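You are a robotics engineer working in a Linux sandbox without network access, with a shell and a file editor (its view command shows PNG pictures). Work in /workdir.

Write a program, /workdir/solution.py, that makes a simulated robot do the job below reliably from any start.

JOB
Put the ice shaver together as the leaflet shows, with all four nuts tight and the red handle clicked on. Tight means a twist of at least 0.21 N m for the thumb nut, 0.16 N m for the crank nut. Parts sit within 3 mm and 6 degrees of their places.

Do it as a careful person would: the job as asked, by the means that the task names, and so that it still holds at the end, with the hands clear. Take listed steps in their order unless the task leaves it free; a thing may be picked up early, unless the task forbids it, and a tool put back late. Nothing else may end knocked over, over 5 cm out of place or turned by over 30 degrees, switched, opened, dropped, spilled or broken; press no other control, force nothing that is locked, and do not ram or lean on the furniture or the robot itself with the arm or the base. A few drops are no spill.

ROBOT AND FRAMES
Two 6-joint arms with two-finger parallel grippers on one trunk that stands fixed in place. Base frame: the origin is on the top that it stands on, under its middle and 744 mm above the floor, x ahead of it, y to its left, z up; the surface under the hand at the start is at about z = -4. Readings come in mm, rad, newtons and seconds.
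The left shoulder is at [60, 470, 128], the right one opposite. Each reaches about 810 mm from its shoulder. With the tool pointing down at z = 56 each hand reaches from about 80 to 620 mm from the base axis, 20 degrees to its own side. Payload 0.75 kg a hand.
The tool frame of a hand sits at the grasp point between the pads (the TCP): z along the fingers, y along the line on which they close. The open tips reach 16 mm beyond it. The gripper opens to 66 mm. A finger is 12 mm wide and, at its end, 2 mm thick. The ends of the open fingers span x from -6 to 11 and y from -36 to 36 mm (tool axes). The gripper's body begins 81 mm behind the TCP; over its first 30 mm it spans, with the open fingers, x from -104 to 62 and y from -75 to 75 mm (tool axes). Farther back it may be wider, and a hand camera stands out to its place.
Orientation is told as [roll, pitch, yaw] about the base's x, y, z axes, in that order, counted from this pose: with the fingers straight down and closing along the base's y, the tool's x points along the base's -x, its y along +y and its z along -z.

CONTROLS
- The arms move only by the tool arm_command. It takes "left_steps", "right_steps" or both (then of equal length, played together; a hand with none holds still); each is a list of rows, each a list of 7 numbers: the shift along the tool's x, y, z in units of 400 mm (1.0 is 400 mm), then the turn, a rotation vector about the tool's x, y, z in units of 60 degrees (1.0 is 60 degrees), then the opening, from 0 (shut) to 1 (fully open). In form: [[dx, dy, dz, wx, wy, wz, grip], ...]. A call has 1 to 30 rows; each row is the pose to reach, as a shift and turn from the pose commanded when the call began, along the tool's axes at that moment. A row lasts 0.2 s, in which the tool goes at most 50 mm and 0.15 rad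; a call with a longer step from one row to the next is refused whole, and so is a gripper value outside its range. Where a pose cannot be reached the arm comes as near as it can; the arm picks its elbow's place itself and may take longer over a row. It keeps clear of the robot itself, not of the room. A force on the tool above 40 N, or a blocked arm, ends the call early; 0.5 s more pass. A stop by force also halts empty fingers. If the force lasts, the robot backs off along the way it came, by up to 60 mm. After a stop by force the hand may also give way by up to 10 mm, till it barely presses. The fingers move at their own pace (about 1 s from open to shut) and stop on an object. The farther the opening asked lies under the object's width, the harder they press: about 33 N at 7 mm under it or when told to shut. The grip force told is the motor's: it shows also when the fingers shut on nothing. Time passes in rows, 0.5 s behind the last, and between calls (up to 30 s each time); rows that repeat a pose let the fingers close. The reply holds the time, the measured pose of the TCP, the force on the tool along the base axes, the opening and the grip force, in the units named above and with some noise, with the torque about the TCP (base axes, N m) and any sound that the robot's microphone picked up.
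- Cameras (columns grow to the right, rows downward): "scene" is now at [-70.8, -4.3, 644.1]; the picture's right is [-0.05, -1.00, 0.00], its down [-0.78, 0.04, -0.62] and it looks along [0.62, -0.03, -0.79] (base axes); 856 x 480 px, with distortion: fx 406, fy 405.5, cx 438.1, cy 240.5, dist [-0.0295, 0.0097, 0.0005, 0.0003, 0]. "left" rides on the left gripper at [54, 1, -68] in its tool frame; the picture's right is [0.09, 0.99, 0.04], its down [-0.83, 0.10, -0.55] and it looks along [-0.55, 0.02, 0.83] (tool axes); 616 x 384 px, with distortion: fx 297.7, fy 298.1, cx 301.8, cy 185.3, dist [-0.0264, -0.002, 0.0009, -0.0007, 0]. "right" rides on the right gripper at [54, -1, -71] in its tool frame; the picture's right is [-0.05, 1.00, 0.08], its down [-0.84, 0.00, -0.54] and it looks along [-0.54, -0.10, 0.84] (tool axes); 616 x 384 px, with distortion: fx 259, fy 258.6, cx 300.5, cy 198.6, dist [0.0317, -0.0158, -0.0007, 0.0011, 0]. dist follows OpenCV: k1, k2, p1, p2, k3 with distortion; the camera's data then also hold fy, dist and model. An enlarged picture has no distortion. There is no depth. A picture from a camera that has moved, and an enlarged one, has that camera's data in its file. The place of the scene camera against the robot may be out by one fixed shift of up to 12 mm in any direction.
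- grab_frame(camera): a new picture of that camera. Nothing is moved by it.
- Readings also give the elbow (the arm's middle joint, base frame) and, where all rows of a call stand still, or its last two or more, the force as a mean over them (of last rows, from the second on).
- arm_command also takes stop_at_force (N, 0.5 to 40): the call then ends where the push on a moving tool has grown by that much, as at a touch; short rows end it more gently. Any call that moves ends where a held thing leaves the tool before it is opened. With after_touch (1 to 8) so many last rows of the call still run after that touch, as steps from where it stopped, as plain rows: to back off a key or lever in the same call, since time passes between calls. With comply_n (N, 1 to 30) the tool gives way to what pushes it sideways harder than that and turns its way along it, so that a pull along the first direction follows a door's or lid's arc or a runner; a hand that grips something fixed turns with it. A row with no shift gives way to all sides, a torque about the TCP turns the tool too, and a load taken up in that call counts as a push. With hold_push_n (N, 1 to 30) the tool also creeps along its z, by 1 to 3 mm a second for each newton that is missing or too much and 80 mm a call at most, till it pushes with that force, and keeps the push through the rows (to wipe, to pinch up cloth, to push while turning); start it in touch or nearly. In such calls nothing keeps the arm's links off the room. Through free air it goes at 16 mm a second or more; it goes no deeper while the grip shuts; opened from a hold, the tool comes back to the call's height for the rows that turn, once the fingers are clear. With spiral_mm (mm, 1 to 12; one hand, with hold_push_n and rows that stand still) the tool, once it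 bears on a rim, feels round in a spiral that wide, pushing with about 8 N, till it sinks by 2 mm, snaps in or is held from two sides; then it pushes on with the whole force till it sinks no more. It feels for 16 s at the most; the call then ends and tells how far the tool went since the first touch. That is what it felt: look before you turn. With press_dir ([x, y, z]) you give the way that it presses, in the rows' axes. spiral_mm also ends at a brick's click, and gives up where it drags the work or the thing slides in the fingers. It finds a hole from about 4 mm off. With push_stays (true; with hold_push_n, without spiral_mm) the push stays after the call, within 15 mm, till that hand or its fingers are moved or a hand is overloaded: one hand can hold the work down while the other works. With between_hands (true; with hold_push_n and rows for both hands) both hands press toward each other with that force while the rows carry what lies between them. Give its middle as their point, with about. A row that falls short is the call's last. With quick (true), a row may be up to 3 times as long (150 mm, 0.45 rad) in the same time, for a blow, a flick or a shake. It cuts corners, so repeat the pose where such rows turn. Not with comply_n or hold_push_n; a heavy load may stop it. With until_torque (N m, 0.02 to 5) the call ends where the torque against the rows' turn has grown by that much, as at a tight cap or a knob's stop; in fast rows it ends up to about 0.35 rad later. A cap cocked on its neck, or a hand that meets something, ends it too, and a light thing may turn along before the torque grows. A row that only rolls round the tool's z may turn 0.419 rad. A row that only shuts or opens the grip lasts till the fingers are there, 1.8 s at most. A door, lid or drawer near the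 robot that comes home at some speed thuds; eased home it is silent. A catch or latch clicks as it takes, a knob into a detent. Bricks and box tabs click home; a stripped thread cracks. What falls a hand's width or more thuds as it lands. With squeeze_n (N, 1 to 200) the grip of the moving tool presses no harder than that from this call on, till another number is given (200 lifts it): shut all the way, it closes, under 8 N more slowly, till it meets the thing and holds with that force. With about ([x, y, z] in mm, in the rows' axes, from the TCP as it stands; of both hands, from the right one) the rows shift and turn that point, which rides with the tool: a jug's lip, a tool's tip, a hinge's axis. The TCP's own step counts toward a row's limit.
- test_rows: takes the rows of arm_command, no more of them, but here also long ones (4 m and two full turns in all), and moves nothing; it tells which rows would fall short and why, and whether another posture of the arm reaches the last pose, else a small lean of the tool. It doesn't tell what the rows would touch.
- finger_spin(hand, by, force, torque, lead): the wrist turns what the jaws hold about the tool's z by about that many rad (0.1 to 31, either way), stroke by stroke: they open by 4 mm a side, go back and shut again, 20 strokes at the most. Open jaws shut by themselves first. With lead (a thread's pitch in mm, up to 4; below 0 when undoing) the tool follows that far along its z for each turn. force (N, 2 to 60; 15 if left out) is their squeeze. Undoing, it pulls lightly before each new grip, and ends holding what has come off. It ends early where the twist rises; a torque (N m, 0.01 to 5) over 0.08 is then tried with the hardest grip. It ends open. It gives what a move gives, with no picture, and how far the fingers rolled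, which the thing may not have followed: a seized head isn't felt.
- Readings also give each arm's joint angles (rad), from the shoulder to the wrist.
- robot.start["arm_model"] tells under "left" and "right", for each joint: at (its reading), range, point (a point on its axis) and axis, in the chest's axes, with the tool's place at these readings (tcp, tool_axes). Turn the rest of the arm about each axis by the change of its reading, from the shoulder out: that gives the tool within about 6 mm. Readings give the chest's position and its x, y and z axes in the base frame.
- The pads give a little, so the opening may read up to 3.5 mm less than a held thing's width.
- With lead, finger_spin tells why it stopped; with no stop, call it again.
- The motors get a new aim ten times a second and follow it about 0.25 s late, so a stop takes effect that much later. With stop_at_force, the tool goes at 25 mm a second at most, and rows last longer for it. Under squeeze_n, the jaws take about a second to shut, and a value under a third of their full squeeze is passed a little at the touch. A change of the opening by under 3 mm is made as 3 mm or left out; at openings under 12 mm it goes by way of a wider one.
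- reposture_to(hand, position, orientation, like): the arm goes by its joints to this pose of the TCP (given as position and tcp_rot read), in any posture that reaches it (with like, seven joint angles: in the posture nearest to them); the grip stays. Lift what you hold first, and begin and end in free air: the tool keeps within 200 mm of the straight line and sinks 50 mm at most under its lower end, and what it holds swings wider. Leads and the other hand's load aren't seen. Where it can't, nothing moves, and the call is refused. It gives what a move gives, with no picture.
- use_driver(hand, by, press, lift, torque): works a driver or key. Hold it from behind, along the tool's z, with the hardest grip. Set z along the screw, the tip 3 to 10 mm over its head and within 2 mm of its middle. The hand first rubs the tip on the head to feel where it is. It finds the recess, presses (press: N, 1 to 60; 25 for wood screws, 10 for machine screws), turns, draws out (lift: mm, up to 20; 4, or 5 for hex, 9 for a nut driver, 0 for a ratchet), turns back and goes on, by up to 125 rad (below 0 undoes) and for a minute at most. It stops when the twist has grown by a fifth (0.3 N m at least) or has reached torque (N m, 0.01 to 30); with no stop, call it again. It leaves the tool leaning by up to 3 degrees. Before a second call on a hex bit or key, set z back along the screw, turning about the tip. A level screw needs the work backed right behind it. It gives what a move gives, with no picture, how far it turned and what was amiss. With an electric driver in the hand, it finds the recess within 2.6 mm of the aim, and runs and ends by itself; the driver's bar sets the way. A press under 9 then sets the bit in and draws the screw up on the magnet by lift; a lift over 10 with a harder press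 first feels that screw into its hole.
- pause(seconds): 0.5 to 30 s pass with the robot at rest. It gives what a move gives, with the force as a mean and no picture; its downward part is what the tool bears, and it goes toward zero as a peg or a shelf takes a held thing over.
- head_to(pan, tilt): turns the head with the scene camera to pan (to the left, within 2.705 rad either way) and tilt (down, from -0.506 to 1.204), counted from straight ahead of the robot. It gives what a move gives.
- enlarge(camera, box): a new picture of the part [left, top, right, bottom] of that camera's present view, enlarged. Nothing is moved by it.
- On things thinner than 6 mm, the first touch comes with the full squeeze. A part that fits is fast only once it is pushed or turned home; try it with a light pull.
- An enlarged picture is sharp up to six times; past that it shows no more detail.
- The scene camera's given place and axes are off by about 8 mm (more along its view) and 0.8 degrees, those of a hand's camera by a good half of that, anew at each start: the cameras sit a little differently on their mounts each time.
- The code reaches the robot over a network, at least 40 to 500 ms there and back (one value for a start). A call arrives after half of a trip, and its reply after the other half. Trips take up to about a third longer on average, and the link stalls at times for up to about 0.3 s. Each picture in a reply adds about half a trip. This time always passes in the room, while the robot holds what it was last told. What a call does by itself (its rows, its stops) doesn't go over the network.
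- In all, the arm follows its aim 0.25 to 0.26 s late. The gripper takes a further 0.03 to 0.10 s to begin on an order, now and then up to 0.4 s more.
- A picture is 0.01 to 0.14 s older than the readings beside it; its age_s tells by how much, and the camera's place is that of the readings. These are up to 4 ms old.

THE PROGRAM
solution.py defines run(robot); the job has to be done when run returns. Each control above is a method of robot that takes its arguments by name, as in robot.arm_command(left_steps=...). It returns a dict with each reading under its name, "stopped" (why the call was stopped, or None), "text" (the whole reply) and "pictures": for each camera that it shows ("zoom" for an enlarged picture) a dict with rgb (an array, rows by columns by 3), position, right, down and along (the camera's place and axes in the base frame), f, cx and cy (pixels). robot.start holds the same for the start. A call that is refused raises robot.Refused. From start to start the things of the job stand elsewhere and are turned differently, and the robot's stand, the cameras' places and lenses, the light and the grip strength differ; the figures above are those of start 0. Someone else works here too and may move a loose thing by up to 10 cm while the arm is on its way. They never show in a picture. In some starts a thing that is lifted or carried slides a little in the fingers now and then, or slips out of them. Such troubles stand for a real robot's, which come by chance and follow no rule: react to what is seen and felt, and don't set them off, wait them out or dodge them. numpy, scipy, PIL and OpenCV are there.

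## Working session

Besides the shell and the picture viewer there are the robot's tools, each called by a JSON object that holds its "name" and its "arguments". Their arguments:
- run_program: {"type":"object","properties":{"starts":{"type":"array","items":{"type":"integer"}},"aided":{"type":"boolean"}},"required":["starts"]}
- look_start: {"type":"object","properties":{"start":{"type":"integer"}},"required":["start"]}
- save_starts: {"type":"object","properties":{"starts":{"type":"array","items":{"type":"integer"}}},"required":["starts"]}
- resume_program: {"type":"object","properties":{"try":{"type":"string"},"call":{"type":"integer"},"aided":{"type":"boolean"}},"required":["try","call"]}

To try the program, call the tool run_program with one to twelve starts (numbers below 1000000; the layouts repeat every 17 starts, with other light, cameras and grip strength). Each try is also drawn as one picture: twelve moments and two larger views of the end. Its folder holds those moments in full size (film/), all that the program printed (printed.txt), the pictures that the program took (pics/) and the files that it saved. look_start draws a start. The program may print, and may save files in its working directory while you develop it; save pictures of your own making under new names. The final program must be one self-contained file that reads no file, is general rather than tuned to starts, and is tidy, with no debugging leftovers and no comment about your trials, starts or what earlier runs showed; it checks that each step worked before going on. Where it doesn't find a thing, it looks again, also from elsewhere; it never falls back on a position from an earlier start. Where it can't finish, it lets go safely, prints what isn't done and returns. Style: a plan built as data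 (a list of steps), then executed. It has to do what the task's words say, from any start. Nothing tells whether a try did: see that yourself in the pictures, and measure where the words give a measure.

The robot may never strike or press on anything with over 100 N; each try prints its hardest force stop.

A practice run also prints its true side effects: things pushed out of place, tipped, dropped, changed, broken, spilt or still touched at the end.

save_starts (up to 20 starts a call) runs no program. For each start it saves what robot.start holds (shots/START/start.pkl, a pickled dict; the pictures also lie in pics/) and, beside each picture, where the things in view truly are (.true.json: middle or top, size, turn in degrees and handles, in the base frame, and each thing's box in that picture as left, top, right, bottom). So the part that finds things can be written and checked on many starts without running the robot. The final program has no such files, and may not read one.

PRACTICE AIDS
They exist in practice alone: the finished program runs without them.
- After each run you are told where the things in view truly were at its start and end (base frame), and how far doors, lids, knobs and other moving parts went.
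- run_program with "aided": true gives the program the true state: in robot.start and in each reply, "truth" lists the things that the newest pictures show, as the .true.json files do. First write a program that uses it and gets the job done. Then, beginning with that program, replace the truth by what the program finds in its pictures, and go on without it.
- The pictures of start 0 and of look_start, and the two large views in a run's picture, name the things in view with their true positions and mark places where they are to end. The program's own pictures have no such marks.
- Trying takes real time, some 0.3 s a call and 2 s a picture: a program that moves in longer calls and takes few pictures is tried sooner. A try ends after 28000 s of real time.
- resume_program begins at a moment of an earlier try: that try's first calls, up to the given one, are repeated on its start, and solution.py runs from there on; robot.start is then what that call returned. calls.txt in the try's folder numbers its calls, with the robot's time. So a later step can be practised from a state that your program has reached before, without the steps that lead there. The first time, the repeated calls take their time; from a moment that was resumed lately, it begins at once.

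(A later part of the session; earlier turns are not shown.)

```bash
cd /workdir && cat src/50_bench.py exp/harness.py exp/e1.py exp/r.py dev/build.sh dev/last.sh dev/ov.py
```

```text
# ---------------------------------------------------------------- the bench

def is_coloured(rgb, name):
    hue, saturation, value = cv2.cvtColor(np.float32([[rgb]]) / 255, cv2.COLOR_RGB2HSV)[0, 0]
    return {
        None: True,
        "teal": 125 < hue < 215 and saturation > 0.25,
        "yellow": 22 < hue < 85 and saturation > 0.3,
        "red": abs(wrap(hue, 360)) < 25 and saturation > 0.45,
        "pale": saturation < 0.38 and value > 0.3,
        "black": saturation < 0.45 and value < 0.42,
    }[name]


class Part(Body):
    def __init__(self, kind, T, size):
        super().__init__(SHAPES[kind], T, size)
        self.kind, self.looks = kind, LOOKS[kind]
        self.fitted = False

    def looks_right(self, view):
        radius, height = self.looks.patch
        return is_coloured(view.colour(self.to_world(circle(12) * radius + UP * height)), self.looks.colour)

    def gap(self, points):
        return self.size * self.shape.distance(self.to_own(points)).min()

    def overlaps(self, other):
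        return (norm(self.p - other.p) < 15 or self.gap(other.to_world(other.shape.corners)) < -1.5
                or other.gap(self.to_world(self.shape.corners)) < -1.5)

    def sliding(self, spread, lift=0.05):
        """This part as a loose frame that stays on its face."""
        return Loose(self, [spread, spread, lift, 1e-4, 1e-4, spread / 50 if self.looks.period else 1e-4])


class Bench:
    """What is known of the table and of the parts on it, in the frame of the levelled scene camera."""

    GAZE = {"pan": -0.17, "tilt": 0.94}
    AREA = np.array([(170, -540), (530, 400)])

    def __init__(self, robot):
        self.robot = robot
        self.head = Camera(robot, "scene", camera_pose(robot.start["pictures"]["scene"]))
        self.size, self.table = 1.0, -4.0
        self.base, self.parts = None, []

    def search(self, kind, views, area, size, level, hiders=()):
        """Places in an area at which the views show a part of this kind: (score, part), best first."""
        probe = Part(kind, np.eye(4), size)
        grid = 4.0 if probe.looks.period else 2.5
        yaws = np.radians(np.arange(0, probe.looks.period or 1, 6.0))
        counts = np.ceil((area[1] - area[0]) / 80)
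        cell = (area[1] - area[0]) / counts
        peaks = []
        for index in np.ndindex(*counts.astype(int)):
            probe.T = upright((*(area[0] + cell * np.add(index, 0.5)), self.table + level * size))
            peaks += scan(best_view(views, probe.middle), probe, [probe], cell / 2, grid, yaws, 2)
        found = []
        for _, T in sorted(peaks, key=lambda peak: -peak[0])[:8 + 4 * probe.looks.count]:
            part = Part(kind, T, size)
            view = best_view(views, part.middle)
            fit([(view, [part], [part, *hiders])], [part.sliding(4, 4)], (5, 3, 2))
            found.append((likeness([view], part, hiders) * (1.0 if part.looks_right(view) else 0.4), part))
        return sorted(found, key=lambda item: -item[0])

    def rescale(self, factor):
        """Grows the whole scene about the camera, which leaves its pictures as they are."""
        eye = self.head.p
        self.size *= factor
        self.table = eye[2] + factor * (self.table - eye[2])
        for part in self.parts:
            part.T[:3, 3] = eye + factor * (part.p - eye)
            part.size = self.size

    def level(self, views, told):
        """Fits the camera's lean and the parts' size, given that the parts stand on a level table."""
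        for part in self.parts:
            ray = part.p - self.head.p
            part.T[:3, 3] += ray * (self.table + part.looks.level * self.size - part.p[2]) / ray[2]
        loose = [Loose(self.head, [25] * 3 + [0.015] * 3, told)] + [part.sliding(20, 0.3) for part in self.parts]
        fit([(view, self.parts, self.parts) for view in views], loose, (5, 3, 2, 1.5))
        shift = told[:3, 3] - self.head.p
        for frame in [self.head] + self.parts:
            frame.T[:3, 3] += shift
        table, self.table = self.table, self.table + shift[2]
        self.rescale((table - told[2, 3]) / (self.table - told[2, 3]))

    def gather(self, kinds, views):
        """Adds the missing parts of these kinds, the plainest first."""
        found = []
        for kind in kinds:
            if self.missing(kind):
                found += self.search(kind, views, self.AREA, self.size, LOOKS[kind].level, self.parts)
        for score, part in sorted(found, key=lambda item: -item[0]):
            taken = score > 0.2 and self.missing(part.kind) and not any(part.overlaps(other) for other in self.parts)
            DEBUG.append((score, part, taken))
            if taken:
                self.parts.append(part)

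    def missing(self, kind):
        return LOOKS[kind].count - sum(part.kind == kind for part in self.parts)

    def survey(self):
        self.robot.head_to(**self.GAZE)
        self.head.wide()
        told = camera_pose(self.head.picture)
        self.head.T, self.parts = told.copy(), []
        views = [self.head.close(np.array([x, y, 0.0]), (230, 130)) for x in (300, 480) for y in (250, -70, -390)]
        middle = np.array([(230, -220), (460, 80)])
        _, base = max((self.search("base", views, middle, size, 0)[0] for size in (0.95, 1.0, 1.06)), key=lambda item: item[0])
        base.T = upright(base.p, wrap(yaw_of(base.T) + np.pi / 2, 2 * np.pi / 3) - np.pi / 2)
        self.base, self.parts, self.size = base, [base], base.size
        self.level(views, told)
        for kinds in (["deck", "head", "disc", "chamber"], list(LOOKS)):
            self.gather(kinds, views)
            self.level(views, told)
DEBUG=[]


def best_view(views, point):
    return min(views, key=lambda view: (np.abs(view.project(point) - view.limits / 2) - view.limits / 2).max())


import pickle, time, os, traceback
np.set_printoptions(precision=2, suppress=True, linewidth=220)
DEG = np.array([1, 1, 1, 57.3, 57.3, 57.3])
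CALLS = [0]
def note(*a): print(f'[{CALLS[0]}]', *[round(float(x), 2) if isinstance(x, float) else x for x in a], file=open('notes.txt', 'a'))
def shown(views, traces, loose):
    ims = []
    for v in views:
        im = v.rgb.clip(0, 255).astype(np.uint8); k = 600 / im.shape[0]; im = cv2.resize(im, None, fx=k, fy=k)
        for (w, b), t in traces.items():
            if w is v:
                for u, m in zip(t.u, t.match):
                    cv2.circle(im, tuple(np.rint(((u + .5) * k - .5) * 8).astype(int).tolist()), 7, (0, 255, 0) if m > .3 else (255, 0, 255), -1, cv2.LINE_AA, 3)
        ims.append(im)
    cv2.imwrite(f'o{CALLS[0]:04d}.jpg', np.hstack(ims)[..., ::-1])
    if any(np.abs(step_between(l.mean, l.frame.T) * DEG * [1,1,1,1.5,1.5,1.5]).max() > 1.5 for l in loose): note('  fit', ' '.join(f"{getattr(l.frame, 'side', getattr(l.frame, 'kind', 'pinch'))}{(step_between(l.mean, l.frame.T) * DEG).round(1)}".replace('  ', ' ') for l in loose))
class Proxy:
    def __init__(s, robot): s.robot = robot; s.start = robot.start; s.Refused = robot.Refused; s.truth = None
    def __getattr__(s, name):
        def call(**k):
            CALLS[0] += 1
            r = getattr(s.robot, name)(**k)
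            if r.get('truth'): s.truth = r['truth']
            text = r.get('text', '')
            if name not in ('grab_frame', 'enlarge'):
                lines = [l for l in text.split('\n') if l and not l.startswith(('left_', 'right_', 'chest', 'head', 't:')) and 'joints allow' not in l]
                if r.get('stopped') or lines: note('!!', name, r.get('stopped'), lines)
            return r
        return call
def keep(job, name):
    class P(pickle.Pickler):
        def persistent_id(s, o):
            if isinstance(o, Proxy): return ('robot', '')
            if isinstance(o, type) and globals().get(o.__name__) is o: return ('class', o.__name__)
            if isinstance(o, Shape):
                for k, v in SHAPES.items():
                    if v is o: return ('shape', k)
            if isinstance(o, Looks): return ('looks', [k for k, v in LOOKS.items() if v is o][0])
    P(open(f'state{CALLS[0]}.pkl', 'wb')).dump(job); note('=== STATE', name, 't', job.right.reply['t'], 'cpu', round(time.process_time()))
def restore(robot, path):
    class U(pickle.Unpickler):
        def persistent_load(s, p): return {'robot': lambda: robot, 'class': lambda: globals()[p[1]], 'shape': lambda: SHAPES[p[1]], 'looks': lambda: LOOKS[p[1]]}[p[0]]()
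    CALLS[0] = int(path.split('state')[-1][:-4])
    return U(open(path, 'rb')).load()
def truth(robot, *names):
    note('truth', [(t['name'][-6:], *t['centre'][:2], t['yaw'], t['tilt'], t['foot_top_z']) for t in robot.truth or [] if any(n in t['name'] for n in names) and -230 < t['centre'][1] < 50])

_send = Hand.send
def send(s, aims, **o):
    q0, a0 = s.q, s.aim; r = _send(s, aims, **o)
    print(CALLS[0], s.side, len(aims), 'daim', ((aims[-1] - a0) * 1000).round(1), 'dq', ((s.q - q0) * 1000).round(1), 'lag', ((s.aim - s.q) * 1000).round(1), 'F', s.force, s.torque, s.width, 't', s.reply['t'], file=open('moves.txt', 'a'))
    return r
Hand.send = send
def begin(robot):
    F = Fitter(robot); B = F.bench
    for h in F.hands:
        F.park(h); F.find_camera(h)
    B.survey(); note('size', B.size, len(B.parts))
    for h in F.hands: F.calibrate(h)
    w = np.array([1 / h.covariance[-1, -1] for h in F.hands]); e = np.array([h.errors[-1] for h in F.hands]); note('scale', e * 100, 100 * w ** -.5)
    k = 1 / (1 + w @ e / w.sum()); B.rescale(k)
    for h in F.hands:
        h.errors[-1] = (1 + h.errors[-1]) * k - 1; h.T = h.predict(h.q, h.errors)
    note('size', B.size * 100, B.table)
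    return F
def put(F, kind, at, stops, index=0):
    B = F.bench; part = sorted([p for p in B.parts if p.kind == kind and not p.fitted], key=lambda p: p.p[index])[0]
    seat = Frame(pose(np.array(at) * B.size), B.base); rise = stops[0] * B.size + 30
    tilts = None
    if 'nut' in kind:
        F.stroke = F.stroke_for(F.right, part, seat.p, F.left.bodies); tilts = [F.stroke.tilt]; rise -= 15; note('stroke', np.degrees(F.stroke))
    g = F.choose(F.right, part, seat.world(), rise, tilts) or (not tilts and F.choose(F.left, part, seat.world(), rise))
    if not g:
        spot = upright((125, 0, B.table), yaw_of(part.T)); F.park(F.right); F.watcher = None
        g = F.choose(F.left, part, spot, 50); F.pick(part, g); F.set_down(g, spot); F.park(F.left)
        g = F.choose(F.right, part, seat.world(), rise, tilts)
    if F.watcher is g.hand: F.watcher = None
    if abs(part.p[1]) < 180 or not F.watcher: F.park(F.other(g.hand))
    F.pick(part, g); h = g.hand
    if abs(part.p[1]) < 180: F.travel(h, F.within_reach(h, raised(F.carrying_pose(h, seat.world(), g.put_yaw), stops[0] * B.size + 28)))
    F.watch(F.other(h))
    F.bring(g, seat, stops); F.g = g
    return h, part, seat
def finish(F, h, part, seat, push=4):
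    short = h.sink(part.p[2] - seat.p[2] + push, 5); note('seated', short, carry(inverse(seat.world()), part.p), h.force)
    F.release(h, F.bench.base); part.fitted = True
    part.T = pose(seat.T[:3, 3], turn(UP * yaw_of(part.T)))
    views = F.pictures(h, part.middle); F.adjust(views, [Loose(part, [1, 1, 2, .02, .02, .02]), F.bench.base.sliding(.5)])
    note('RESULT', part.kind, F.seen(views, part), carry(inverse(seat.world()), part.p), lean_of(part.T) * 57.3); truth(F.robot, part.kind, 'base')
    keep(F, part.kind)
def nut(F, kind, at, stop, pitch, torque):
    h, part, seat = put(F, kind, at, (stop,), 1); F.cur = (h, part, seat); keep(F, 'on')
    F.screw(F.g, seat, F.stroke, pitch, torque); h.held = part; F.release(h, F.bench.base); part.fitted = True; keep(F, kind)
def run(robot):
    robot = Proxy(robot); F = restore(robot,'/workdir/runs/025_start16/state490.pkl'); B=F.bench; h,part,seat=F.cur
    try:
        part.T=seat.T.copy(); st=F.stroke_for(h,part,seat.p,F.left.bodies); note(np.degrees(st)); F.tighten(h,part,seat,st,.21); h.held=part; F.release(h,B.base); part.fitted=True
        nut(F,'thumb nut',(*RODS[0],103),14,1.25,.21)
        nut(F,'thumb nut',(*RODS[1],103),14,1.25,.21)
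    except Exception as e: note(traceback.format_exc()[-600:])
#!/bin/bash
# build.sh [extra files]: solution.py from src plus development additions
cd /workdir; cat src/*.py "$@" > solution.py; python3 -c "compile(open('/workdir/solution.py').read(),'s','exec')"
#!/bin/bash
cd /workdir; d=$(ls -d runs/*/ | tail -1); echo $d; cat $d/notes.txt | sed 's/  */ /g' | cut -c1-${1:-220}
import sys,glob,cv2,numpy as np
a=sys.argv[1:]
d=sorted(glob.glob('/workdir/runs/*/'))[-1]
if '_' in a[0]: d='/workdir/runs/'+a.pop(0)+'/'
ims=[cv2.imread(d+'o%04d.jpg'%int(n)) for n in a]; w=max(i.shape[1] for i in ims)
W=np.vstack([np.pad(i,((0,0),(0,w-i.shape[1]),(0,0))) for i in ims]); k=min(1,1900/w)
cv2.imwrite('/workdir/dev/a.jpg',cv2.resize(W,None,fx=k,fy=k,interpolation=cv2.INTER_AREA))
```

```bash
cd /workdir && cat src/60_handling.py
```

```text
# ---------------------------------------------------------------- handling

Hold = namedtuple("Hold", "width tip offset tilt")
HOLDS = {
    "cup": Hold(1, 37, 29.4, 30),
    "leg": Hold(20, 60, 0, 20),
    "deck": Hold(4.3, 11, 31.85, 40),
    "thumb nut": Hold(28, 4.5, 0, 20),
    "disc": Hold(12, 5, 0, 20),
    "chamber": Hold(58, 46, 0, 30),
    "pusher": Hold(14, 68, 0, 20),
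    "head": Hold(58, 9.5, 0, 30),
    "bush": Hold(30, 15, 0, 30),
    "crank": Hold(24, 6, 0, 30),
    "crank nut": Hold(28, 4.5, 0, 30),
    "handle": Hold(27, 24, 0, 30),
}

Grasp = namedtuple("Grasp", "hand tilt side pick_yaw put_yaw")
Stroke = namedtuple("Stroke", "tilt first last")


def tool_pose(tip, yaw, tilt):
    """The tool with its fingertips at tip, facing along yaw and pointing outward by tilt."""
    R = turn(UP * yaw) @ turn((0, -tilt, 0)) @ DOWN
    return pose(tip - R @ FINGERTIP, R)


def holding_pose(part, at, yaw, tilt, side):
    hold = HOLDS[part.kind]
    tip = np.array([6.5 * np.tan(tilt), side * hold.offset * part.size, hold.tip * part.size + 4 * np.sin(tilt)])
    return tool_pose(carry(upright(at, yaw), tip), yaw, tilt)


def raised(T, height):
    return pose(UP * height) @ T


def opening_for(part, margin):
    return min(HOLDS[part.kind].width * part.size + 2 * margin, OPEN)


class Fitter:
    """Moves parts about the bench with both hands."""

    SEEN = 0.33

    def __init__(self, robot):
        self.robot = robot
        self.bench = Bench(robot)
        self.right, self.left = self.hands = [Hand(robot, side, self.bench.head) for side in ("right", "left")]
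        self.post = Body(Shape().solid(55, -20, 75).solid(30, 0, 600, 0, (-15, 0)), np.eye(4))
        self.watcher = None

    def other(self, hand):
        return self.left if hand is self.right else self.right

    def everything(self):
        return self.bench.parts + self.left.bodies + self.right.bodies

    def sights(self, views, bodies=None):
        bodies = self.bench.parts if bodies is None else bodies
        lenses = {hand.camera: hand.bodies[2:] for hand in self.hands}
        return [(view, bodies, [body for body in self.everything() if body not in lenses.get(view.camera, ())])
                for view in views]

    def seen(self, views, part):
        return max(likeness([view], part, hiders) for view, _, hiders in self.sights(views))

    # room to move

    def clearance(self, hand, points, T, ignore=()):
        """How near the arm and the given points of the tool come to anything else when the tool is at T."""
        spine = hand.linkage.spine(hand.linkage.joints(T))
        P, girth = np.vstack([carry(T, points), spine]), np.repeat([0, LINK + 10], [len(points), len(spine)])
        least = 60.0
        for body in self.bench.parts + self.other(hand).bodies + [self.post]:
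            if body not in ignore and body.parent is not hand:
                near = norm(P - body.middle) - girth < body.shape.ball[1] * body.size + least
                if near.any():
                    least = min(least, (body.size * body.shape.distance(body.to_own(P[near])) - girth[near]).min())
        return least

    def within_reach(self, hand, T):
        """The pose, shifted toward or away from the shoulder as far as the arm needs to reach it."""
        inward = unit((hand.linkage.shoulder - T[:3, 3]) * (1, 1, 0))
        for shift in sorted(range(-120, 200, 5), key=abs):
            q = hand.joints_for(pose(inward * shift) @ T)
            if q[2] > 0.33 and hand.linkage.allows(q):
                return pose(inward * shift) @ T
        return T

    def travel(self, hand, goal):
        """Takes the hand up, across and down to a pose, no higher than is needed to pass everything."""
        points = gripper_points(max(hand.width, hand.opening))
        if hand.held:
            points = np.vstack([points, carry(hand.held.T, hand.held.shape.points() * hand.held.size)])
        routes = []
        for height in max(hand.p[2], goal[2, 3]) + np.arange(0, 260, 20):
            up, over = (self.within_reach(hand, raised(T, height - T[2, 3])) for T in (hand.T, goal))
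            ends = hand.joints_for(up), hand.joints_for(over)
            across = hand.swing(*ends)
            poses = [hand.predict(q, hand.errors) for q in np.linspace(*ends, 2 * len(across))]
            room = min(self.clearance(hand, points, T) for T in poses) if hand.linkage.allows(ends[1]) else 0
            routes.append((room, up, across))
            if room > 18 or height > 340:
                break
        room, up, across = max(routes, key=lambda route: route[0])
        if room < 5:
            raise Trouble(f"the {hand.side} hand has no free way")
        if norm(up[:3, 3] - hand.p) > 3:
            hand.line_to(up, 25)
        hand.take_aim()
        hand.go(across)
        if norm(goal[:3, 3] - hand.p) > 6:
            hand.glide(goal, 18)

    def park(self, hand):
        goal = pose(hand.linkage.shoulder + (180, 0, 130), DOWN)
        if self.watcher is hand:
            self.watcher = None
        if norm(goal[:3, 3] - hand.p) > 30:
            self.travel(hand, goal)

    def watch(self, hand):
        """Puts an idle hand where its camera sees the shaver from the side."""
        if self.watcher is hand:
            return
        base = self.bench.base.p
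        way = base - hand.linkage.shoulder
        for aside, tilt in product(np.arange(0, 1.3, 0.15), (0.75, 0.55)):
            yaw = np.arctan2(way[1], way[0]) - aside * np.sign(way[1])
            goal = tool_pose(carry(upright(base, yaw), (-360 * tilt, 0, 185)), yaw, tilt)
            if hand.linkage.allows(hand.joints_for(raised(goal, 60))) and self.clearance(hand, gripper_points(OPEN), goal) > 35:
                self.travel(hand, goal)
                hand.grip(OPEN)
                self.watcher = hand if self.localise(hand) else None
                return

    # seeing

    def find_camera(self, hand):
        """Finds where the hand's camera truly sits, from how it sees the fingers."""
        sights = []
        for opening in (12, 38, OPEN):
            hand.grip(opening)
            sights.append((hand.view(), [Body(finger.shape, finger.T, parent=hand) for finger in hand.fingers], []))
        tries = []
        for move in likeliest(sights, hand.T, [span(9, 1.0), span(9, 1.0), span(9, 1.5), 0, 0, 0], 3):
            hand.camera.T = inverse(move @ hand.T) @ hand.T @ hand.mount
            traces = fit(sights, [Loose(hand.camera, [5] * 3 + [0.008] * 3, hand.mount)], (5, 3, 2, 1.5))
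            tries.append((quality(traces), hand.camera.T))
        hand.camera.T = max(tries, key=lambda item: item[0])[1]
        note("camera", hand.side, [round(t[0], 2) for t in tries], step_between(hand.mount, hand.camera.T))

    def localise(self, hand):
        """Finds the hand's true pose from the parts that its camera sees. Tells whether that worked."""
        sights = self.sights([hand.view()])
        belief, tries = hand.belief(), []
        doubt = 3.2 * np.sqrt(np.diag(np.linalg.inv(belief.weight))[3:].max()) + 0.025
        ranges = [0, 0, 0, span(doubt, 0.011), span(doubt, 0.011), span(doubt / 2, 0.03)]
        for move in likeliest(sights, hand.camera.world(), ranges, 3 if doubt > 0.07 else 1):
            hand.T = inverse(move) @ belief.mean
            traces = fit(sights, [belief], (7, 5, 3, 2, 1.2))
            tries.append((quality(traces), hand.T, belief.covariance))
        score, hand.T, belief.covariance = max(tries, key=lambda item: item[0])
        note("localise", hand.side, round(doubt, 3), round(score, 2), step_between(belief.mean, hand.T) * DEG)
        if score < 0.42:
            hand.T = belief.mean
            return False
        hand.learn(belief)
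        return True

    def calibrate(self, hand):
        """Learns the arm's errors by looking at the parts from several poses."""
        shoulder = hand.linkage.shoulder
        near = np.mean([part.p for part in self.bench.parts if abs(part.p[1] - shoulder[1]) < 350], 0)
        base, outward = self.bench.base.p, -np.sign(shoulder[1])
        looks = 0
        for target, back, height, yaw, tilt in ((near, 60, 200, 0.0, 0), (near, 30, 160, 1.1, 0), (near, 130, 160, 0.2, 0.2),
                                                (base, 170, 200, 0.9, 0.35), (base, 150, 170, 0.3, 0.1)):
            yaw *= outward
            goal = tool_pose(carry(upright(target, yaw), (-back, 0, height)), yaw, tilt)
            self.travel(hand, self.within_reach(hand, goal))
            looks += self.localise(hand)
        self.park(hand)
        if looks < 3:
            raise Trouble(f"the {hand.side} camera does not show the parts")

    def pictures(self, hand, focus):
        views = [hand.view(), self.bench.head.close(focus, (140, 80))]
        if self.watcher and norm((focus - self.bench.base.p)[:2]) < 110:
            views.append(self.watcher.view(focus - UP * 20, (140, 90)))
        return views

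    def adjust(self, views, loose, windows=(5, 3, 2, 1.2)):
        """Fits the hands that took the views together with other loose frames."""
        hands = [hand for hand in self.hands if any(view.camera is hand.camera for view in views)]
        beliefs = [hand.belief() for hand in hands]
        traces = fit(self.sights(views), beliefs + loose, windows)
        shown(views, traces, beliefs + loose)
        for hand, belief in zip(hands, beliefs):
            hand.learn(belief)

    def look_at(self, hand, part):
        """Measures a standing part against the hand that is about to take it."""
        views = self.pictures(hand, part.middle)
        self.adjust(views, [part.sliding(1.5, 0.6)])
        score = self.seen(views[:1], part)
        if score < 0.55: note("seen", part.kind, round(score, 2))
        if score < self.SEEN:
            raise Lost(f"the {part.kind} is not where it was")

    def look_in_hand(self, hand, search=False):
        """Measures how the held part lies in the fingers, and the shaver against it."""
        part = hand.held
        views = self.pictures(hand, part.p)
        pinch = Frame(pose(FINGERTIP), hand)
        part.attach(pinch)
        if search:
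            rock = span(0.1, 0.025) if HOLDS[part.kind].offset else 0
            ranges = [span(3, 1.5), 0, np.arange(-1.5, 8, 1.5), rock, 0 if 'nut' in part.kind else span(0.3, 0.025), 0]
            move, = likeliest(self.sights(views, [part]), pinch.world(), ranges)
            pinch.T = inverse(hand.T) @ move @ pinch.world()
            if norm(step_between(pose(FINGERTIP), pinch.T) * DEG) > 2.2: note("search", step_between(pose(FINGERTIP), pinch.T) * DEG)
            if part.kind == "deck":
                move, = likeliest(self.sights(views, [part]), part.world(), [0, 0, 0, 0, 0, span(0.3, 0.012)])
                part.T = inverse(pinch.world()) @ move @ part.world()
        spread = np.array([1.5, 0.7, 1.5, 0.03, 0.04, 0.03 if part.looks.period else 0.003]) * (1.0 if search else 0.4)
        if 'nut' in part.kind: spread[3:] = 0.004
        self.adjust(views, [Loose(pinch, spread), self.bench.base.sliding(0.3)])
        part.attach(hand)
        score = self.seen(views, part)
        if score < 0.55: note("held", part.kind, round(score, 2))
        if score < self.SEEN:
            raise Lost(f"the {part.kind} is not in the hand")

    # choosing a grasp

    def stance(self, hand, part, T, rise, margin):
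        """How awkward it is to come down by rise to the tool pose T; infinite where it cannot be done."""
        low, high = hand.joints_for(T), hand.joints_for(raised(T, rise))
        if not (hand.linkage.allows(low) and hand.linkage.allows(high)) or high[2] < 0.42 or abs(low[5]) > 2.7:
            return np.inf
        points = gripper_points(opening_for(part, margin))
        room = min(self.clearance(hand, points, raised(T, height), [part] + self.other(hand).bodies)
                   for height in (0, rise / 2, rise))
        if room < 1.5:
            return np.inf
        return 12 / room + 8 * max(0.8 - high[2], 0) + 0.3 * abs(low[5]) + abs(low[3])

    def choose(self, hand, part, goal, rise, tilts=None):
        """The least awkward grasp with which this hand can take a part and put it at goal, or None."""
        hold, period = HOLDS[part.kind], np.radians(part.looks.period)
        yaws = np.radians(np.arange(-180, 180, 15))
        turned = yaw_of(part.world()) - yaw_of(goal) if period else 0.0
        options = []
        for tilt in tilts or np.radians(np.arange(0, hold.tilt + 1, 10)):
            for side in (1, -1) if hold.offset else (1,):
                put = np.array([self.stance(hand, part, holding_pose(part, goal[:3, 3], yaw, tilt, side), rise, 4)
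                                for yaw in yaws])
                if np.isfinite(put).any():
                    pick = np.array([self.stance(hand, part, holding_pose(part, part.p, yaw + turned, tilt, side), 50, 6)
                                     for yaw in yaws])
                    cost = 0.7 * pick[:, None] + put + 3 * tilt
                    if period:
                        cost[np.abs(wrap(yaws[:, None] - yaws, period)) > 0.01] = np.inf
                    i, j = np.unravel_index(cost.argmin(), cost.shape)
                    options.append((cost[i, j], Grasp(hand, tilt, side, yaws[i] + turned, yaws[j])))
        cost, grasp = min(options, key=lambda option: option[0], default=(np.inf, None))
        note("choose", hand.side, part.kind, round(cost, 1), grasp and np.degrees([grasp.tilt, grasp.pick_yaw, grasp.put_yaw]))
        return grasp if np.isfinite(cost) else None

    # taking and putting

    def pick(self, part, grasp):
        hand, hold = grasp.hand, HOLDS[part.kind]

        def goal(height):
            return raised(holding_pose(part, part.p, grasp.pick_yaw, grasp.tilt, grasp.side), height)

        hand.grip(opening_for(part, 6))
        self.travel(hand, goal(55))
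        self.look_at(hand, part)
        hand.glide(goal(21))
        self.look_at(hand, part)
        hand.line_to(goal(0), 6)
        short = (carry(hand.T, FINGERTIP) - carry(goal(0), FINGERTIP))[2]
        note("at grasp", round(short, 1), step_between(goal(0), hand.T) * DEG)
        if short > 2.5:
            hand.rise(45)
            raise Trouble(f"the fingers met something beside the {part.kind}")
        hand.trim(goal(0), FINGERTIP, 1.2)
        hand.grip(0)
        note("gripped", hand.width, hold.width * part.size, hand.reply[hand.side + "_grip_force"])
        if not -4.5 < hand.width - hold.width * part.size < 3:
            hand.grip(opening_for(part, 6))
            hand.rise(45)
            raise Lost(f"the fingers missed the {part.kind}")
        part.attach(hand)
        part.T[1, 3] = -grasp.side * hold.offset * part.size
        hand.held = part
        hand.rise(35)
        self.look_in_hand(hand, search=True)

    def carrying_pose(self, hand, goal, yaw):
        """The tool pose, facing about along yaw, at which the held part is upright at goal."""
        part = hand.held
        T = goal @ inverse(part.T)
        twist = wrap(yaw - np.arctan2(-T[0, 1], T[1, 1]))
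        if part.looks.period:
            twist -= wrap(twist, np.radians(part.looks.period))
        return goal @ upright((0, 0, 0), twist) @ inverse(part.T)

    def release(self, hand, parent=None):
        part, hand.held = hand.held, None
        part.attach(parent)
        hand.ease()
        hand.grip(opening_for(part, 4))
        top = max(part.to_world(part.shape.corners)[:, 2])
        hand.line_to(self.within_reach(hand, raised(hand.T, top + 25 - carry(hand.T, FINGERTIP)[2])))

    def set_down(self, grasp, goal):
        """Stands the held part on the table."""
        hand = grasp.hand
        part = hand.held
        self.travel(hand, raised(self.carrying_pose(hand, goal, grasp.put_yaw), 42))
        self.look_in_hand(hand, search=True)
        hand.glide(raised(self.carrying_pose(hand, goal, grasp.put_yaw), 8))
        short = hand.sink(part.p[2] - goal[2, 3] + 2.5, 4)
        note("set down", round(short, 1), part.p - goal[:3, 3], lean_of(part.world()) * 57.3)
        self.release(hand)
        part.T = upright((*part.p[:2], goal[2, 3]), yaw_of(part.T))
        self.look_at(hand, part)

    def bring(self, grasp, seat, stops):
        """Brings the held part down over its seat, lining it up before each narrow place (mm over the seat)."""
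        hand = grasp.hand
        part = hand.held

        def goal(height):
            return raised(self.carrying_pose(hand, seat.world(), grasp.put_yaw), height)

        first = stops[0] * part.size
        self.travel(hand, self.within_reach(hand, goal(first + 28)))
        self.look_in_hand(hand, search=True)
        for stop in stops:
            hand.line_to(goal(stop * part.size + 6), 7)
            for _ in range(3):
                hand.trim(goal(0), part.T[:3, 3])
                self.look_in_hand(hand)
                miss = carry(inverse(seat.world()), part.p)
                note("over the seat", miss, lean_of(part.world()) * 57.3)
                if norm(miss[:2]) < 0.7:
                    break
            short = hand.dip(goal(0), part.T[:3, 3], part.p[2] - seat.p[2] - max(stop - 6, 0) * part.size)
            note("entered", round(short, 1), carry(inverse(seat.world()), part.p), hand.force)



    # screwing

    def stroke_for(self, hand, part, at, ignore=()):
        """The most upright long stroke with which this hand can turn a nut, or None."""
        way = at - hand.linkage.shoulder
        yaws = np.arctan2(way[1], way[0]) + span(2.6, 0.1)
        points = gripper_points(opening_for(part, 4))
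        for tilt in np.radians([0, 6, 12, 18, 24]):
            poses = [holding_pose(part, at, yaw, tilt, 1) for yaw in yaws]
            joints = [hand.joints_for(raised(T, 9)) for T in poses]
            free = [hand.linkage.allows(q) and q[2] > 0.5 and self.clearance(hand, points, T, [part, *ignore]) > 1
                    for q, T in zip(joints, poses)]
            runs, count = label(free)
            run = max((yaws[runs == k + 1] for k in range(count)), key=len, default=[])
            if len(run) > 17:
                return Stroke(tilt, run[-1], run[0])
        return None

    def twist(self, hand, axis, start, angle, drop=0.0):
        """Turns the tool from the pose start clockwise about an upright axis."""
        count = int(abs(angle) / (0.25 if lean_of(start) > np.pi - 0.07 else 0.12)) + 1
        poses = [upright(axis - UP * drop * share, -angle * share) @ pose(-axis) @ start
                 for share in np.arange(1, count + 1) / count]
        stopped = hand.follow([hand.joints_for(T) for T in poses], quick=True)
        if stopped:
            raise Trouble(f"the {hand.side} arm stopped: {stopped}")
        return poses[-1]

    def tighten(self, hand, part, seat, stroke, torque):
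        """Turns a nut in small steps with a firm grip. Tells whether it came tight."""
        hand.grip(opening_for(part, 4))
        T = holding_pose(part, part.p, stroke.last, stroke.tilt, 1)
        T = self.twist(hand, seat.p, T, -1.4)
        idle = []
        for _ in range(3):
            T = self.twist(hand, seat.p, T, 0.04)
            idle.append(hand.twisting())
        hand.grip(0)
        seen=[]
        for _ in range(24):
            T = self.twist(hand, seat.p, T, 0.035)
            seen.append(hand.twisting())
            if hand.twisting() - np.mean(idle) > torque + 0.09:
                break
        note("tighten", np.array(idle), np.array(seen))
        return hand.twisting() - np.mean(idle) > torque + 0.09

    def screw(self, grasp, seat, stroke, pitch, torque):
        hand = grasp.hand
        part, lead = hand.held, pitch / (2 * np.pi)
        angle = wrap(grasp.put_yaw - stroke.last - 2.8) + 2.8
        height = part.p[2] - seat.p[2]
        self.twist(hand, seat.p, hand.T, angle, lead * angle + 1)
        hand.held = None
        part.attach(self.bench.base)
        part.T = raised(seat.T, height - lead * angle)
        angle, unseen = stroke.first - stroke.last, 5.0
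        for _ in range(int(90 / angle)):
            hand.grip(opening_for(part, 4))
            self.twist(hand, seat.p, holding_pose(part, part.p, stroke.last, stroke.tilt, 1), -angle)
            if unseen > 4:
                views = self.pictures(hand, part.middle)
                self.adjust(views, [part.sliding(0.2, 1.0), self.bench.base.sliding(0.4)])
                note("nut", self.seen(views, part), carry(inverse(seat.world()), part.p), hand.force); truth(self.robot, 'nut')
                unseen = 0.0
            start = holding_pose(part, part.p, stroke.first, stroke.tilt, 1)
            hand.trim(start, FINGERTIP, 1.2)
            hand.grip(0, 12)
            height = part.p[2] - seat.p[2]
            drop = np.clip(height, 0, lead * angle)
            self.twist(hand, seat.p, start, angle, drop)
            part.T, unseen = raised(seat.T, height - drop), unseen + angle
            if height - drop < 0.3 and self.tighten(hand, part, seat, stroke, torque):
                return
        raise Trouble(f"the {part.kind} does not come tight")
```

```bash
cd /workdir && ls runs/028_start16 runs/028_start16/film | head -80; tail -30 runs/028_start16/moves.txt | cut -c1-330
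```

```text
runs/028_start16:
calls.txt
film
film.png
moves.txt
notes.txt
o0507.jpg
o0510.jpg
o0515.jpg
o0518.jpg
o0525.jpg
o0534.jpg
o0537.jpg
o0542.jpg
o0553.jpg
o0560.jpg
o0568.jpg
o0578.jpg
o0587.jpg
o0596.jpg
o0606.jpg
o0616.jpg
o0627.jpg
o0638.jpg
o0648.jpg
pics
printed.txt
solution.py
state561.pkl

runs/028_start16/film:
00_644s.png
01_678s.png
02_678s.png
03_716s.png
04_716s.png
05_758s.png
06_758s.png
07_801s.png
08_801s.png
09_847s.png
10_847s.png
11_861s.png
597 right 2 daim [ 6.4 16.2 -9.9 -9.9  4.7  7.8] dq [-1.  -1.2  8.8 -7.1 -2.6 -1.9] lag [ 1.   1.2 -8.8  0.1  6.2  5.9] F [-2.4 -4.1 -3. ] [ 0.13 -0.01  0.09] 36.3 t 780.4
598 right 1 daim [0. 0. 0. 0. 0. 0.] dq [ 3.3  1.4 -3.2 -1.3  5.4  3.2] lag [-2.3 -0.2 -5.6  1.4  0.8  2.7] F [-8.8 -8.1 -0.5] [0.09 0.03 0.14] 26.7 t 781.8
600 right 21 daim [  -7.7  -18.2   16.8   10.4  -10.5 4992.8] dq [ -15.5    0.9    0.7   12.9    0.3 4979.9] lag [  5.4 -19.3  10.5  -1.1 -10.   15.6] F [13.  10.9  2.2] [-0.04  0.27  0.14] 26.7 t 787.1
601 right 1 daim [0. 0. 0. 0. 0. 0.] dq [ 1.6 -3.   5.1  0.5 -2.7  3.7] lag [  3.8 -16.3   5.4  -1.6  -7.3  11.9] F [ 2.3  0.4 -3. ] [ 0.11 -0.03  0.1 ] 35.6 t 788.0
603 right 21 daim [    1.2     1.6    -2.8    -0.4     1.9 -5000.7] dq [   13.4     8.9   -18.7    -4.2     1.7 -4974.6] lag [ -8.4 -23.6  21.3   2.2  -7.1 -14.2] F [10.1 11.2  0.7] [ 0.1  -0.04 -0.08] 35.6 t 793.4
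607 right 2 daim [  8.9  23.4 -20.7 -16.5  14.8   9. ] dq [ -0.8   1.   -4.4 -11.6  13.4  -5.6] lag [ 0.8 -1.   4.4  0.4 -5.1  1. ] F [-7.4 -6.9 -3.1] [ 0.12 -0.03 -0.04] 35.6 t 795.1
608 right 1 daim [0. 0. 0. 0. 0. 0.] dq [ 1.6  1.  -7.1 -0.   6.2  1.2] lag [ -0.7  -2.   11.5   0.4 -11.3  -0.2] F [-7.1 -7.6  0.5] [ 0.08 -0.03  0.06] 27.6 t 796.3
610 right 21 daim [ -10.   -25.1   27.3   16.   -20.6 4992.9] dq [ -14.   -11.    22.4   15.8  -20.9 4977.2] lag [  3.3 -16.   16.4   0.7 -11.1  15.4] F [12.7 10.8  4.5] [-0.09  0.07  0.14] 27.6 t 801.6
611 right 1 daim [0. 0. 0. 0. 0. 0.] dq [ 2.3  0.5 -0.7 -0.6 -4.1 14.5] lag [  1.  -16.5  17.1   1.2  -7.    0.9] F [9.  9.  0.7] [-0.05  0.09  0.07] 36.6 t 802.6
613 right 21 daim [    1.      1.6    -3.3     0.5     2.5 -5001.9] dq [    9.7     4.      0.9    -1.7    -2.7 -4988.2] lag [ -7.7 -18.8  12.9   3.4  -1.8 -12.8] F [10.8 11.4  0.5] [ 0.04 -0.04 -0.08] 36.6 t 807.9
617 right 2 daim [  8.3  21.2 -16.1 -14.    9.5   7.5] dq [-1.1 -1.5 -3.1 -7.9 14.3 -4.3] lag [ 1.1  1.5  3.1  0.6 -8.8  2.2] F [ -9.5 -10.5  -3.7] [ 0.11 -0.02  0.03] 36.6 t 809.7
618 right 2 daim [-1.1 -1.5 -3.1  4.8  1.2  1.3] dq [ 0.1  0.3 -0.8  2.5 -7.7  0.1] lag [-0.1 -0.3  0.8  2.9  0.1  3.4] F [-2.2 -1.8 -2.2] [ 0.   -0.1   0.02] 36.6 t 810.6
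619 right 1 daim [0. 0. 0. 0. 0. 0.] dq [-0.   0.5 -0.9  0.4  2.6 -0.1] lag [-0.1 -0.8  1.7  2.4 -2.5  3.5] F [-6.2 -7.1  0.1] [ 0.1  -0.02  0.07] 26.7 t 811.8
621 right 21 daim [  -8.   -21.5   26.8    9.2  -17.3 4992.3] dq [ -11.3   -6.4   15.    11.5  -12.6 4986.8] lag [  3.3 -15.9  13.6   0.2  -7.2   9. ] F [8.8 6.6 1.1] [0.01 0.12 0.1 ] 26.7 t 817.3
622 right 1 daim [0. 0. 0. 0. 0. 0.] dq [ 3.6  0.8  3.  -0.6 -6.3  5.9] lag [ -0.3 -16.7  10.6   0.8  -0.8   3.1] F [13.4 13.1  2.4] [-0.01  0.09  0.09] 35.6 t 818.3
624 right 21 daim [    0.7     2.     -4.4     0.      3.2 -5001.1] dq [    7.3     6.2   -12.8    -1.8     8.9 -4990.1] lag [ -6.9 -20.9  19.    2.6  -6.5  -7.9] F [12.9 14.6  1.6] [-0.07  0.06 -0.12] 35.6 t 823.6
628 right 2 daim [  7.9  20.2 -17.1 -12.9  11.   10.4] dq [-1.  -3.  -1.9 -8.2  5.4 -2. ] lag [1.  3.  1.9 1.6 1.9 5.1] F [3.2 3.8 1.6] [-0.03  0.08  0.1 ] 35.6 t 825.4
629 right 2 daim [-1.  -3.  -1.9  4.6  2.1 -1. ] dq [ 0.4  0.  -7.9  0.8 12.3  0.8] lag [-0.4 -0.   7.9  5.4 -8.3  3.3] F [-1.9 -4.1 -1.2] [-0.07  0.02  0.05] 35.6 t 826.4
630 right 1 daim [0. 0. 0. 0. 0. 0.] dq [-0.7  0.3 -1.2  1.9 -3.1  0.2] lag [ 0.4 -0.4  9.1  3.5 -5.2  3.1] F [1.4 2.2 2.4] [-0.14 -0.07  0.01] 27.3 t 827.7
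632 right 21 daim [  -7.8  -19.5   27.7    8.6  -20.4 4992.8] dq [  -9.   -12.3   27.7    8.6  -25.6 4985.9] lag [ 1.5 -7.6  9.1  3.4 -0.  10. ] F [13.6 12.   3.4] [0.   0.2  0.11] 27.6 t 833.0
633 right 1 daim [0. 0. 0. 0. 0. 0.] dq [ 0.9 -0.5 11.4 -0.4 -7.1  5.2] lag [ 0.6 -7.1 -2.3  3.9  7.1  4.7] F [12.2 11.5  2.7] [-0.08  0.06  0.11] 36.6 t 834.0
635 right 21 daim [    0.9     2.2    -4.7    -0.2     3.3 -5002.2] dq [    8.8    13.9   -20.4     2.5    18.5 -4990.9] lag [ -7.4 -18.9  13.4   1.2  -8.1  -6.6] F [ 0.7  2.4 -3.4] [ 0.05 -0.08 -0.1 ] 36.6 t 839.3
639 right 2 daim [  7.9  18.8 -13.  -14.3   7.8   9.1] dq [-0.6 -1.4 -0.8 -9.  -4.5 -1.8] lag [ 0.6  1.4  0.8 -1.   2.4  5.2] F [2.1 2.  1.6] [-0.03  0.11  0.07] 36.6 t 841.1
640 right 1 daim [0. 0. 0. 0. 0. 0.] dq [ 0.5  1.8 -0.8 -2.1 -0.6 -1.3] lag [ 0.1 -0.4  1.6  1.2  3.1  6.5] F [7.7 8.3 4.3] [-0.01  0.04  0.07] 26.7 t 842.5
642 right 21 daim [  -9.5  -19.5   17.9   13.4  -12.  4990.7] dq [ -10.7   -2.1    7.7   14.    -7.8 4979. ] lag [  1.3 -17.7  11.8   0.5  -1.1  18.3] F [13.4 12.2  3.6] [-0.04  0.1   0.2 ] 27.6 t 847.8
643 right 1 daim [0. 0. 0. 0. 0. 0.] dq [ 0.  -1.4  1.9  0.2  9.1 10.7] lag [  1.2 -16.4   9.9   0.3 -10.3   7.6] F [-1.5 -2.4 -2.6] [ 0.09 -0.03  0.09] 36.6 t 848.8
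645 right 21 daim [    1.5     0.6    -1.8     1.      1.2 -5000. ] dq [   10.      3.2    -4.6    -0.9    -6.1 -4983.7] lag [ -7.3 -18.9  12.6   2.2  -2.9  -8.8] F [ 9.6 10.3  1.6] [ 0.03 -0.12 -0.1 ] 36.6 t 854.1
649 right 2 daim [  7.4  18.5 -12.  -14.2   8.6   9.4] dq [ -0.5   2.   -8.5 -11.1  11.8  -1.7] lag [ 0.5 -2.   8.5  1.5 -7.1  5.9] F [-1.1 -1.   0.3] [-0.08  0.04  0.02] 36.6 t 856.0
650 right 1 daim [0. 0. 0. 0. 0. 0.] dq [ 0.1 -1.9  3.8  0.8 -7.6 -0.7] lag [ 0.4 -0.1  4.7  0.7  0.5  6.6] F [-6.7 -8.4  0. ] [ 0.19 -0.03  0.06] 26.7 t 857.2
651 right 21 daim [  -9.9  -20.6   17.4   15.6  -12.8 4990.5] dq [ -37.3   49.9  -96.5    5.9   27.2 2728.3] lag [0. 0. 0. 0. 0. 0.] F [3.5 2.8 1.7] [-0.12  0.02  0.01] 0.0 t 861.0
```

```bash
cd /workdir && dev/last.sh 260 | tail -32; tail -5 runs/028_start16/calls.txt | cut -c1-300; python3 - <<'E'
import cv2,numpy as np
a=[cv2.imread('/workdir/runs/028_start16/film/'+n) for n in ('09_847s.png','10_847s.png','11_861s.png')]
print([x.shape for x in a])
E
```

```text
[560] over the seat [ 0.07 0.06 18.72] 0.68
[561] entered 1.0 [ 0.13 -0.3 9.03] [-9.4 -8.5 0.5]
[561] === STATE on t 728.2 cpu 5
[568] nut 0.52 [ 0.07 -0.12 8.42] [-3.1 -2.5 -3.9]
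[568] truth [('mb nut', 456.0, -96.0, 30.0, 0, [108.0, 123.0]), ('mb nut', 333.0, -132.0, 27.0, 0, [101.0, 116.0])]
[578] nut 0.51 [ 0.1 -0.11 7.37] [ 9.7 10.4 0.8]
[578] truth [('mb nut', 456.0, -96.0, 104.0, 0, [107.0, 122.0]), ('mb nut', 333.0, -132.0, 27.0, 0, [101.0, 116.0])]
[587] nut 0.48 [-0.11 -0.14 6.45] [14. 14.4 2.3]
[587] truth [('mb nut', 456.0, -96.0, -176.0, 0, [107.0, 122.0]), ('mb nut', 333.0, -132.0, 27.0, 0, [101.0, 116.0])]
[596] nut 0.51 [-0.02 -0.18 5.41] [10.8 11.1 1.7]
[596] truth [('mb nut', 456.0, -96.0, -98.0, 0, [106.0, 121.0]), ('mb nut', 333.0, -132.0, 27.0, 0, [101.0, 116.0])]
[606] nut 0.48 [ 0.06 -0.2 4.43] [10.1 11.2 0.7]
[606] truth [('mb nut', 456.0, -96.0, -25.0, 0, [105.0, 120.0]), ('mb nut', 333.0, -132.0, 27.0, 0, [101.0, 116.0])]
[616] nut 0.52 [-0. -0.22 3.41] [10.8 11.4 0.5]
[616] truth [('mb nut', 456.0, -96.0, 50.0, 0, [104.0, 119.0]), ('mb nut', 333.0, -132.0, 27.0, 0, [101.0, 116.0])]
[627] nut 0.55 [ 0.09 -0.28 2.26] [12.9 14.6 1.6]
[627] truth [('mb nut', 456.0, -96.0, 124.0, 0, [103.0, 118.0]), ('mb nut', 333.0, -132.0, 27.0, 0, [101.0, 116.0])]
[638] nut 0.56 [ 0.01 -0.17 1.37] [ 0.7 2.4 -3.4]
[638] truth [('mb nut', 456.0, -96.0, -161.0, 0, [102.0, 117.0]), ('mb nut', 333.0, -132.0, 27.0, 0, [101.0, 116.0])]
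[648] nut 0.57 [-0.07 -0.13 0.63] [ 9.6 10.3 1.6]
[648] truth [('mb nut', 456.0, -96.0, -70.0, 0, [101.0, 116.0]), ('mb nut', 333.0, -132.0, 27.0, 0, [101.0, 116.0])]
[651] !! arm_command stopped in row 12 (right hand): the held thing left the tool; the commanded pose is now the measured one ['stopped in row 12 (right hand): the held thing left the tool; the commanded pose is now the measured one']
[651] e "solution.py", line 1543, in nut
 F.screw(F.g, seat, F.stroke, pitch, torque); h.held = part; F.release(h, F.bench.base); part.fitted = True; keep(F, kind)
 ~~~~~~~^^^^^^^^^^^^^^^^^^^^^^^^^^^^^^^^^^^^
 File "solution.py", line 1446, in screw
 self.twist(hand, seat.p, start, angle, drop)
 ~~~~~~~~~~^^^^^^^^^^^^^^^^^^^^^^^^^^^^^^^^^^
 File "solution.py", line 1401, in twist
 raise Trouble(f"the {hand.side} arm stopped: {stopped}")
<run_path>.Trouble: the right arm stopped: stopped in row 12 (right hand): the held thing left the tool; the commanded pose is now the measured one

647 854.3 s enlarge
648 854.5 s enlarge
649 856.0 s arm_command
650 857.2 s arm_command
651 861.0 s arm_command
[(400, 640, 3), (400, 640, 3), (400, 640, 3)]
```

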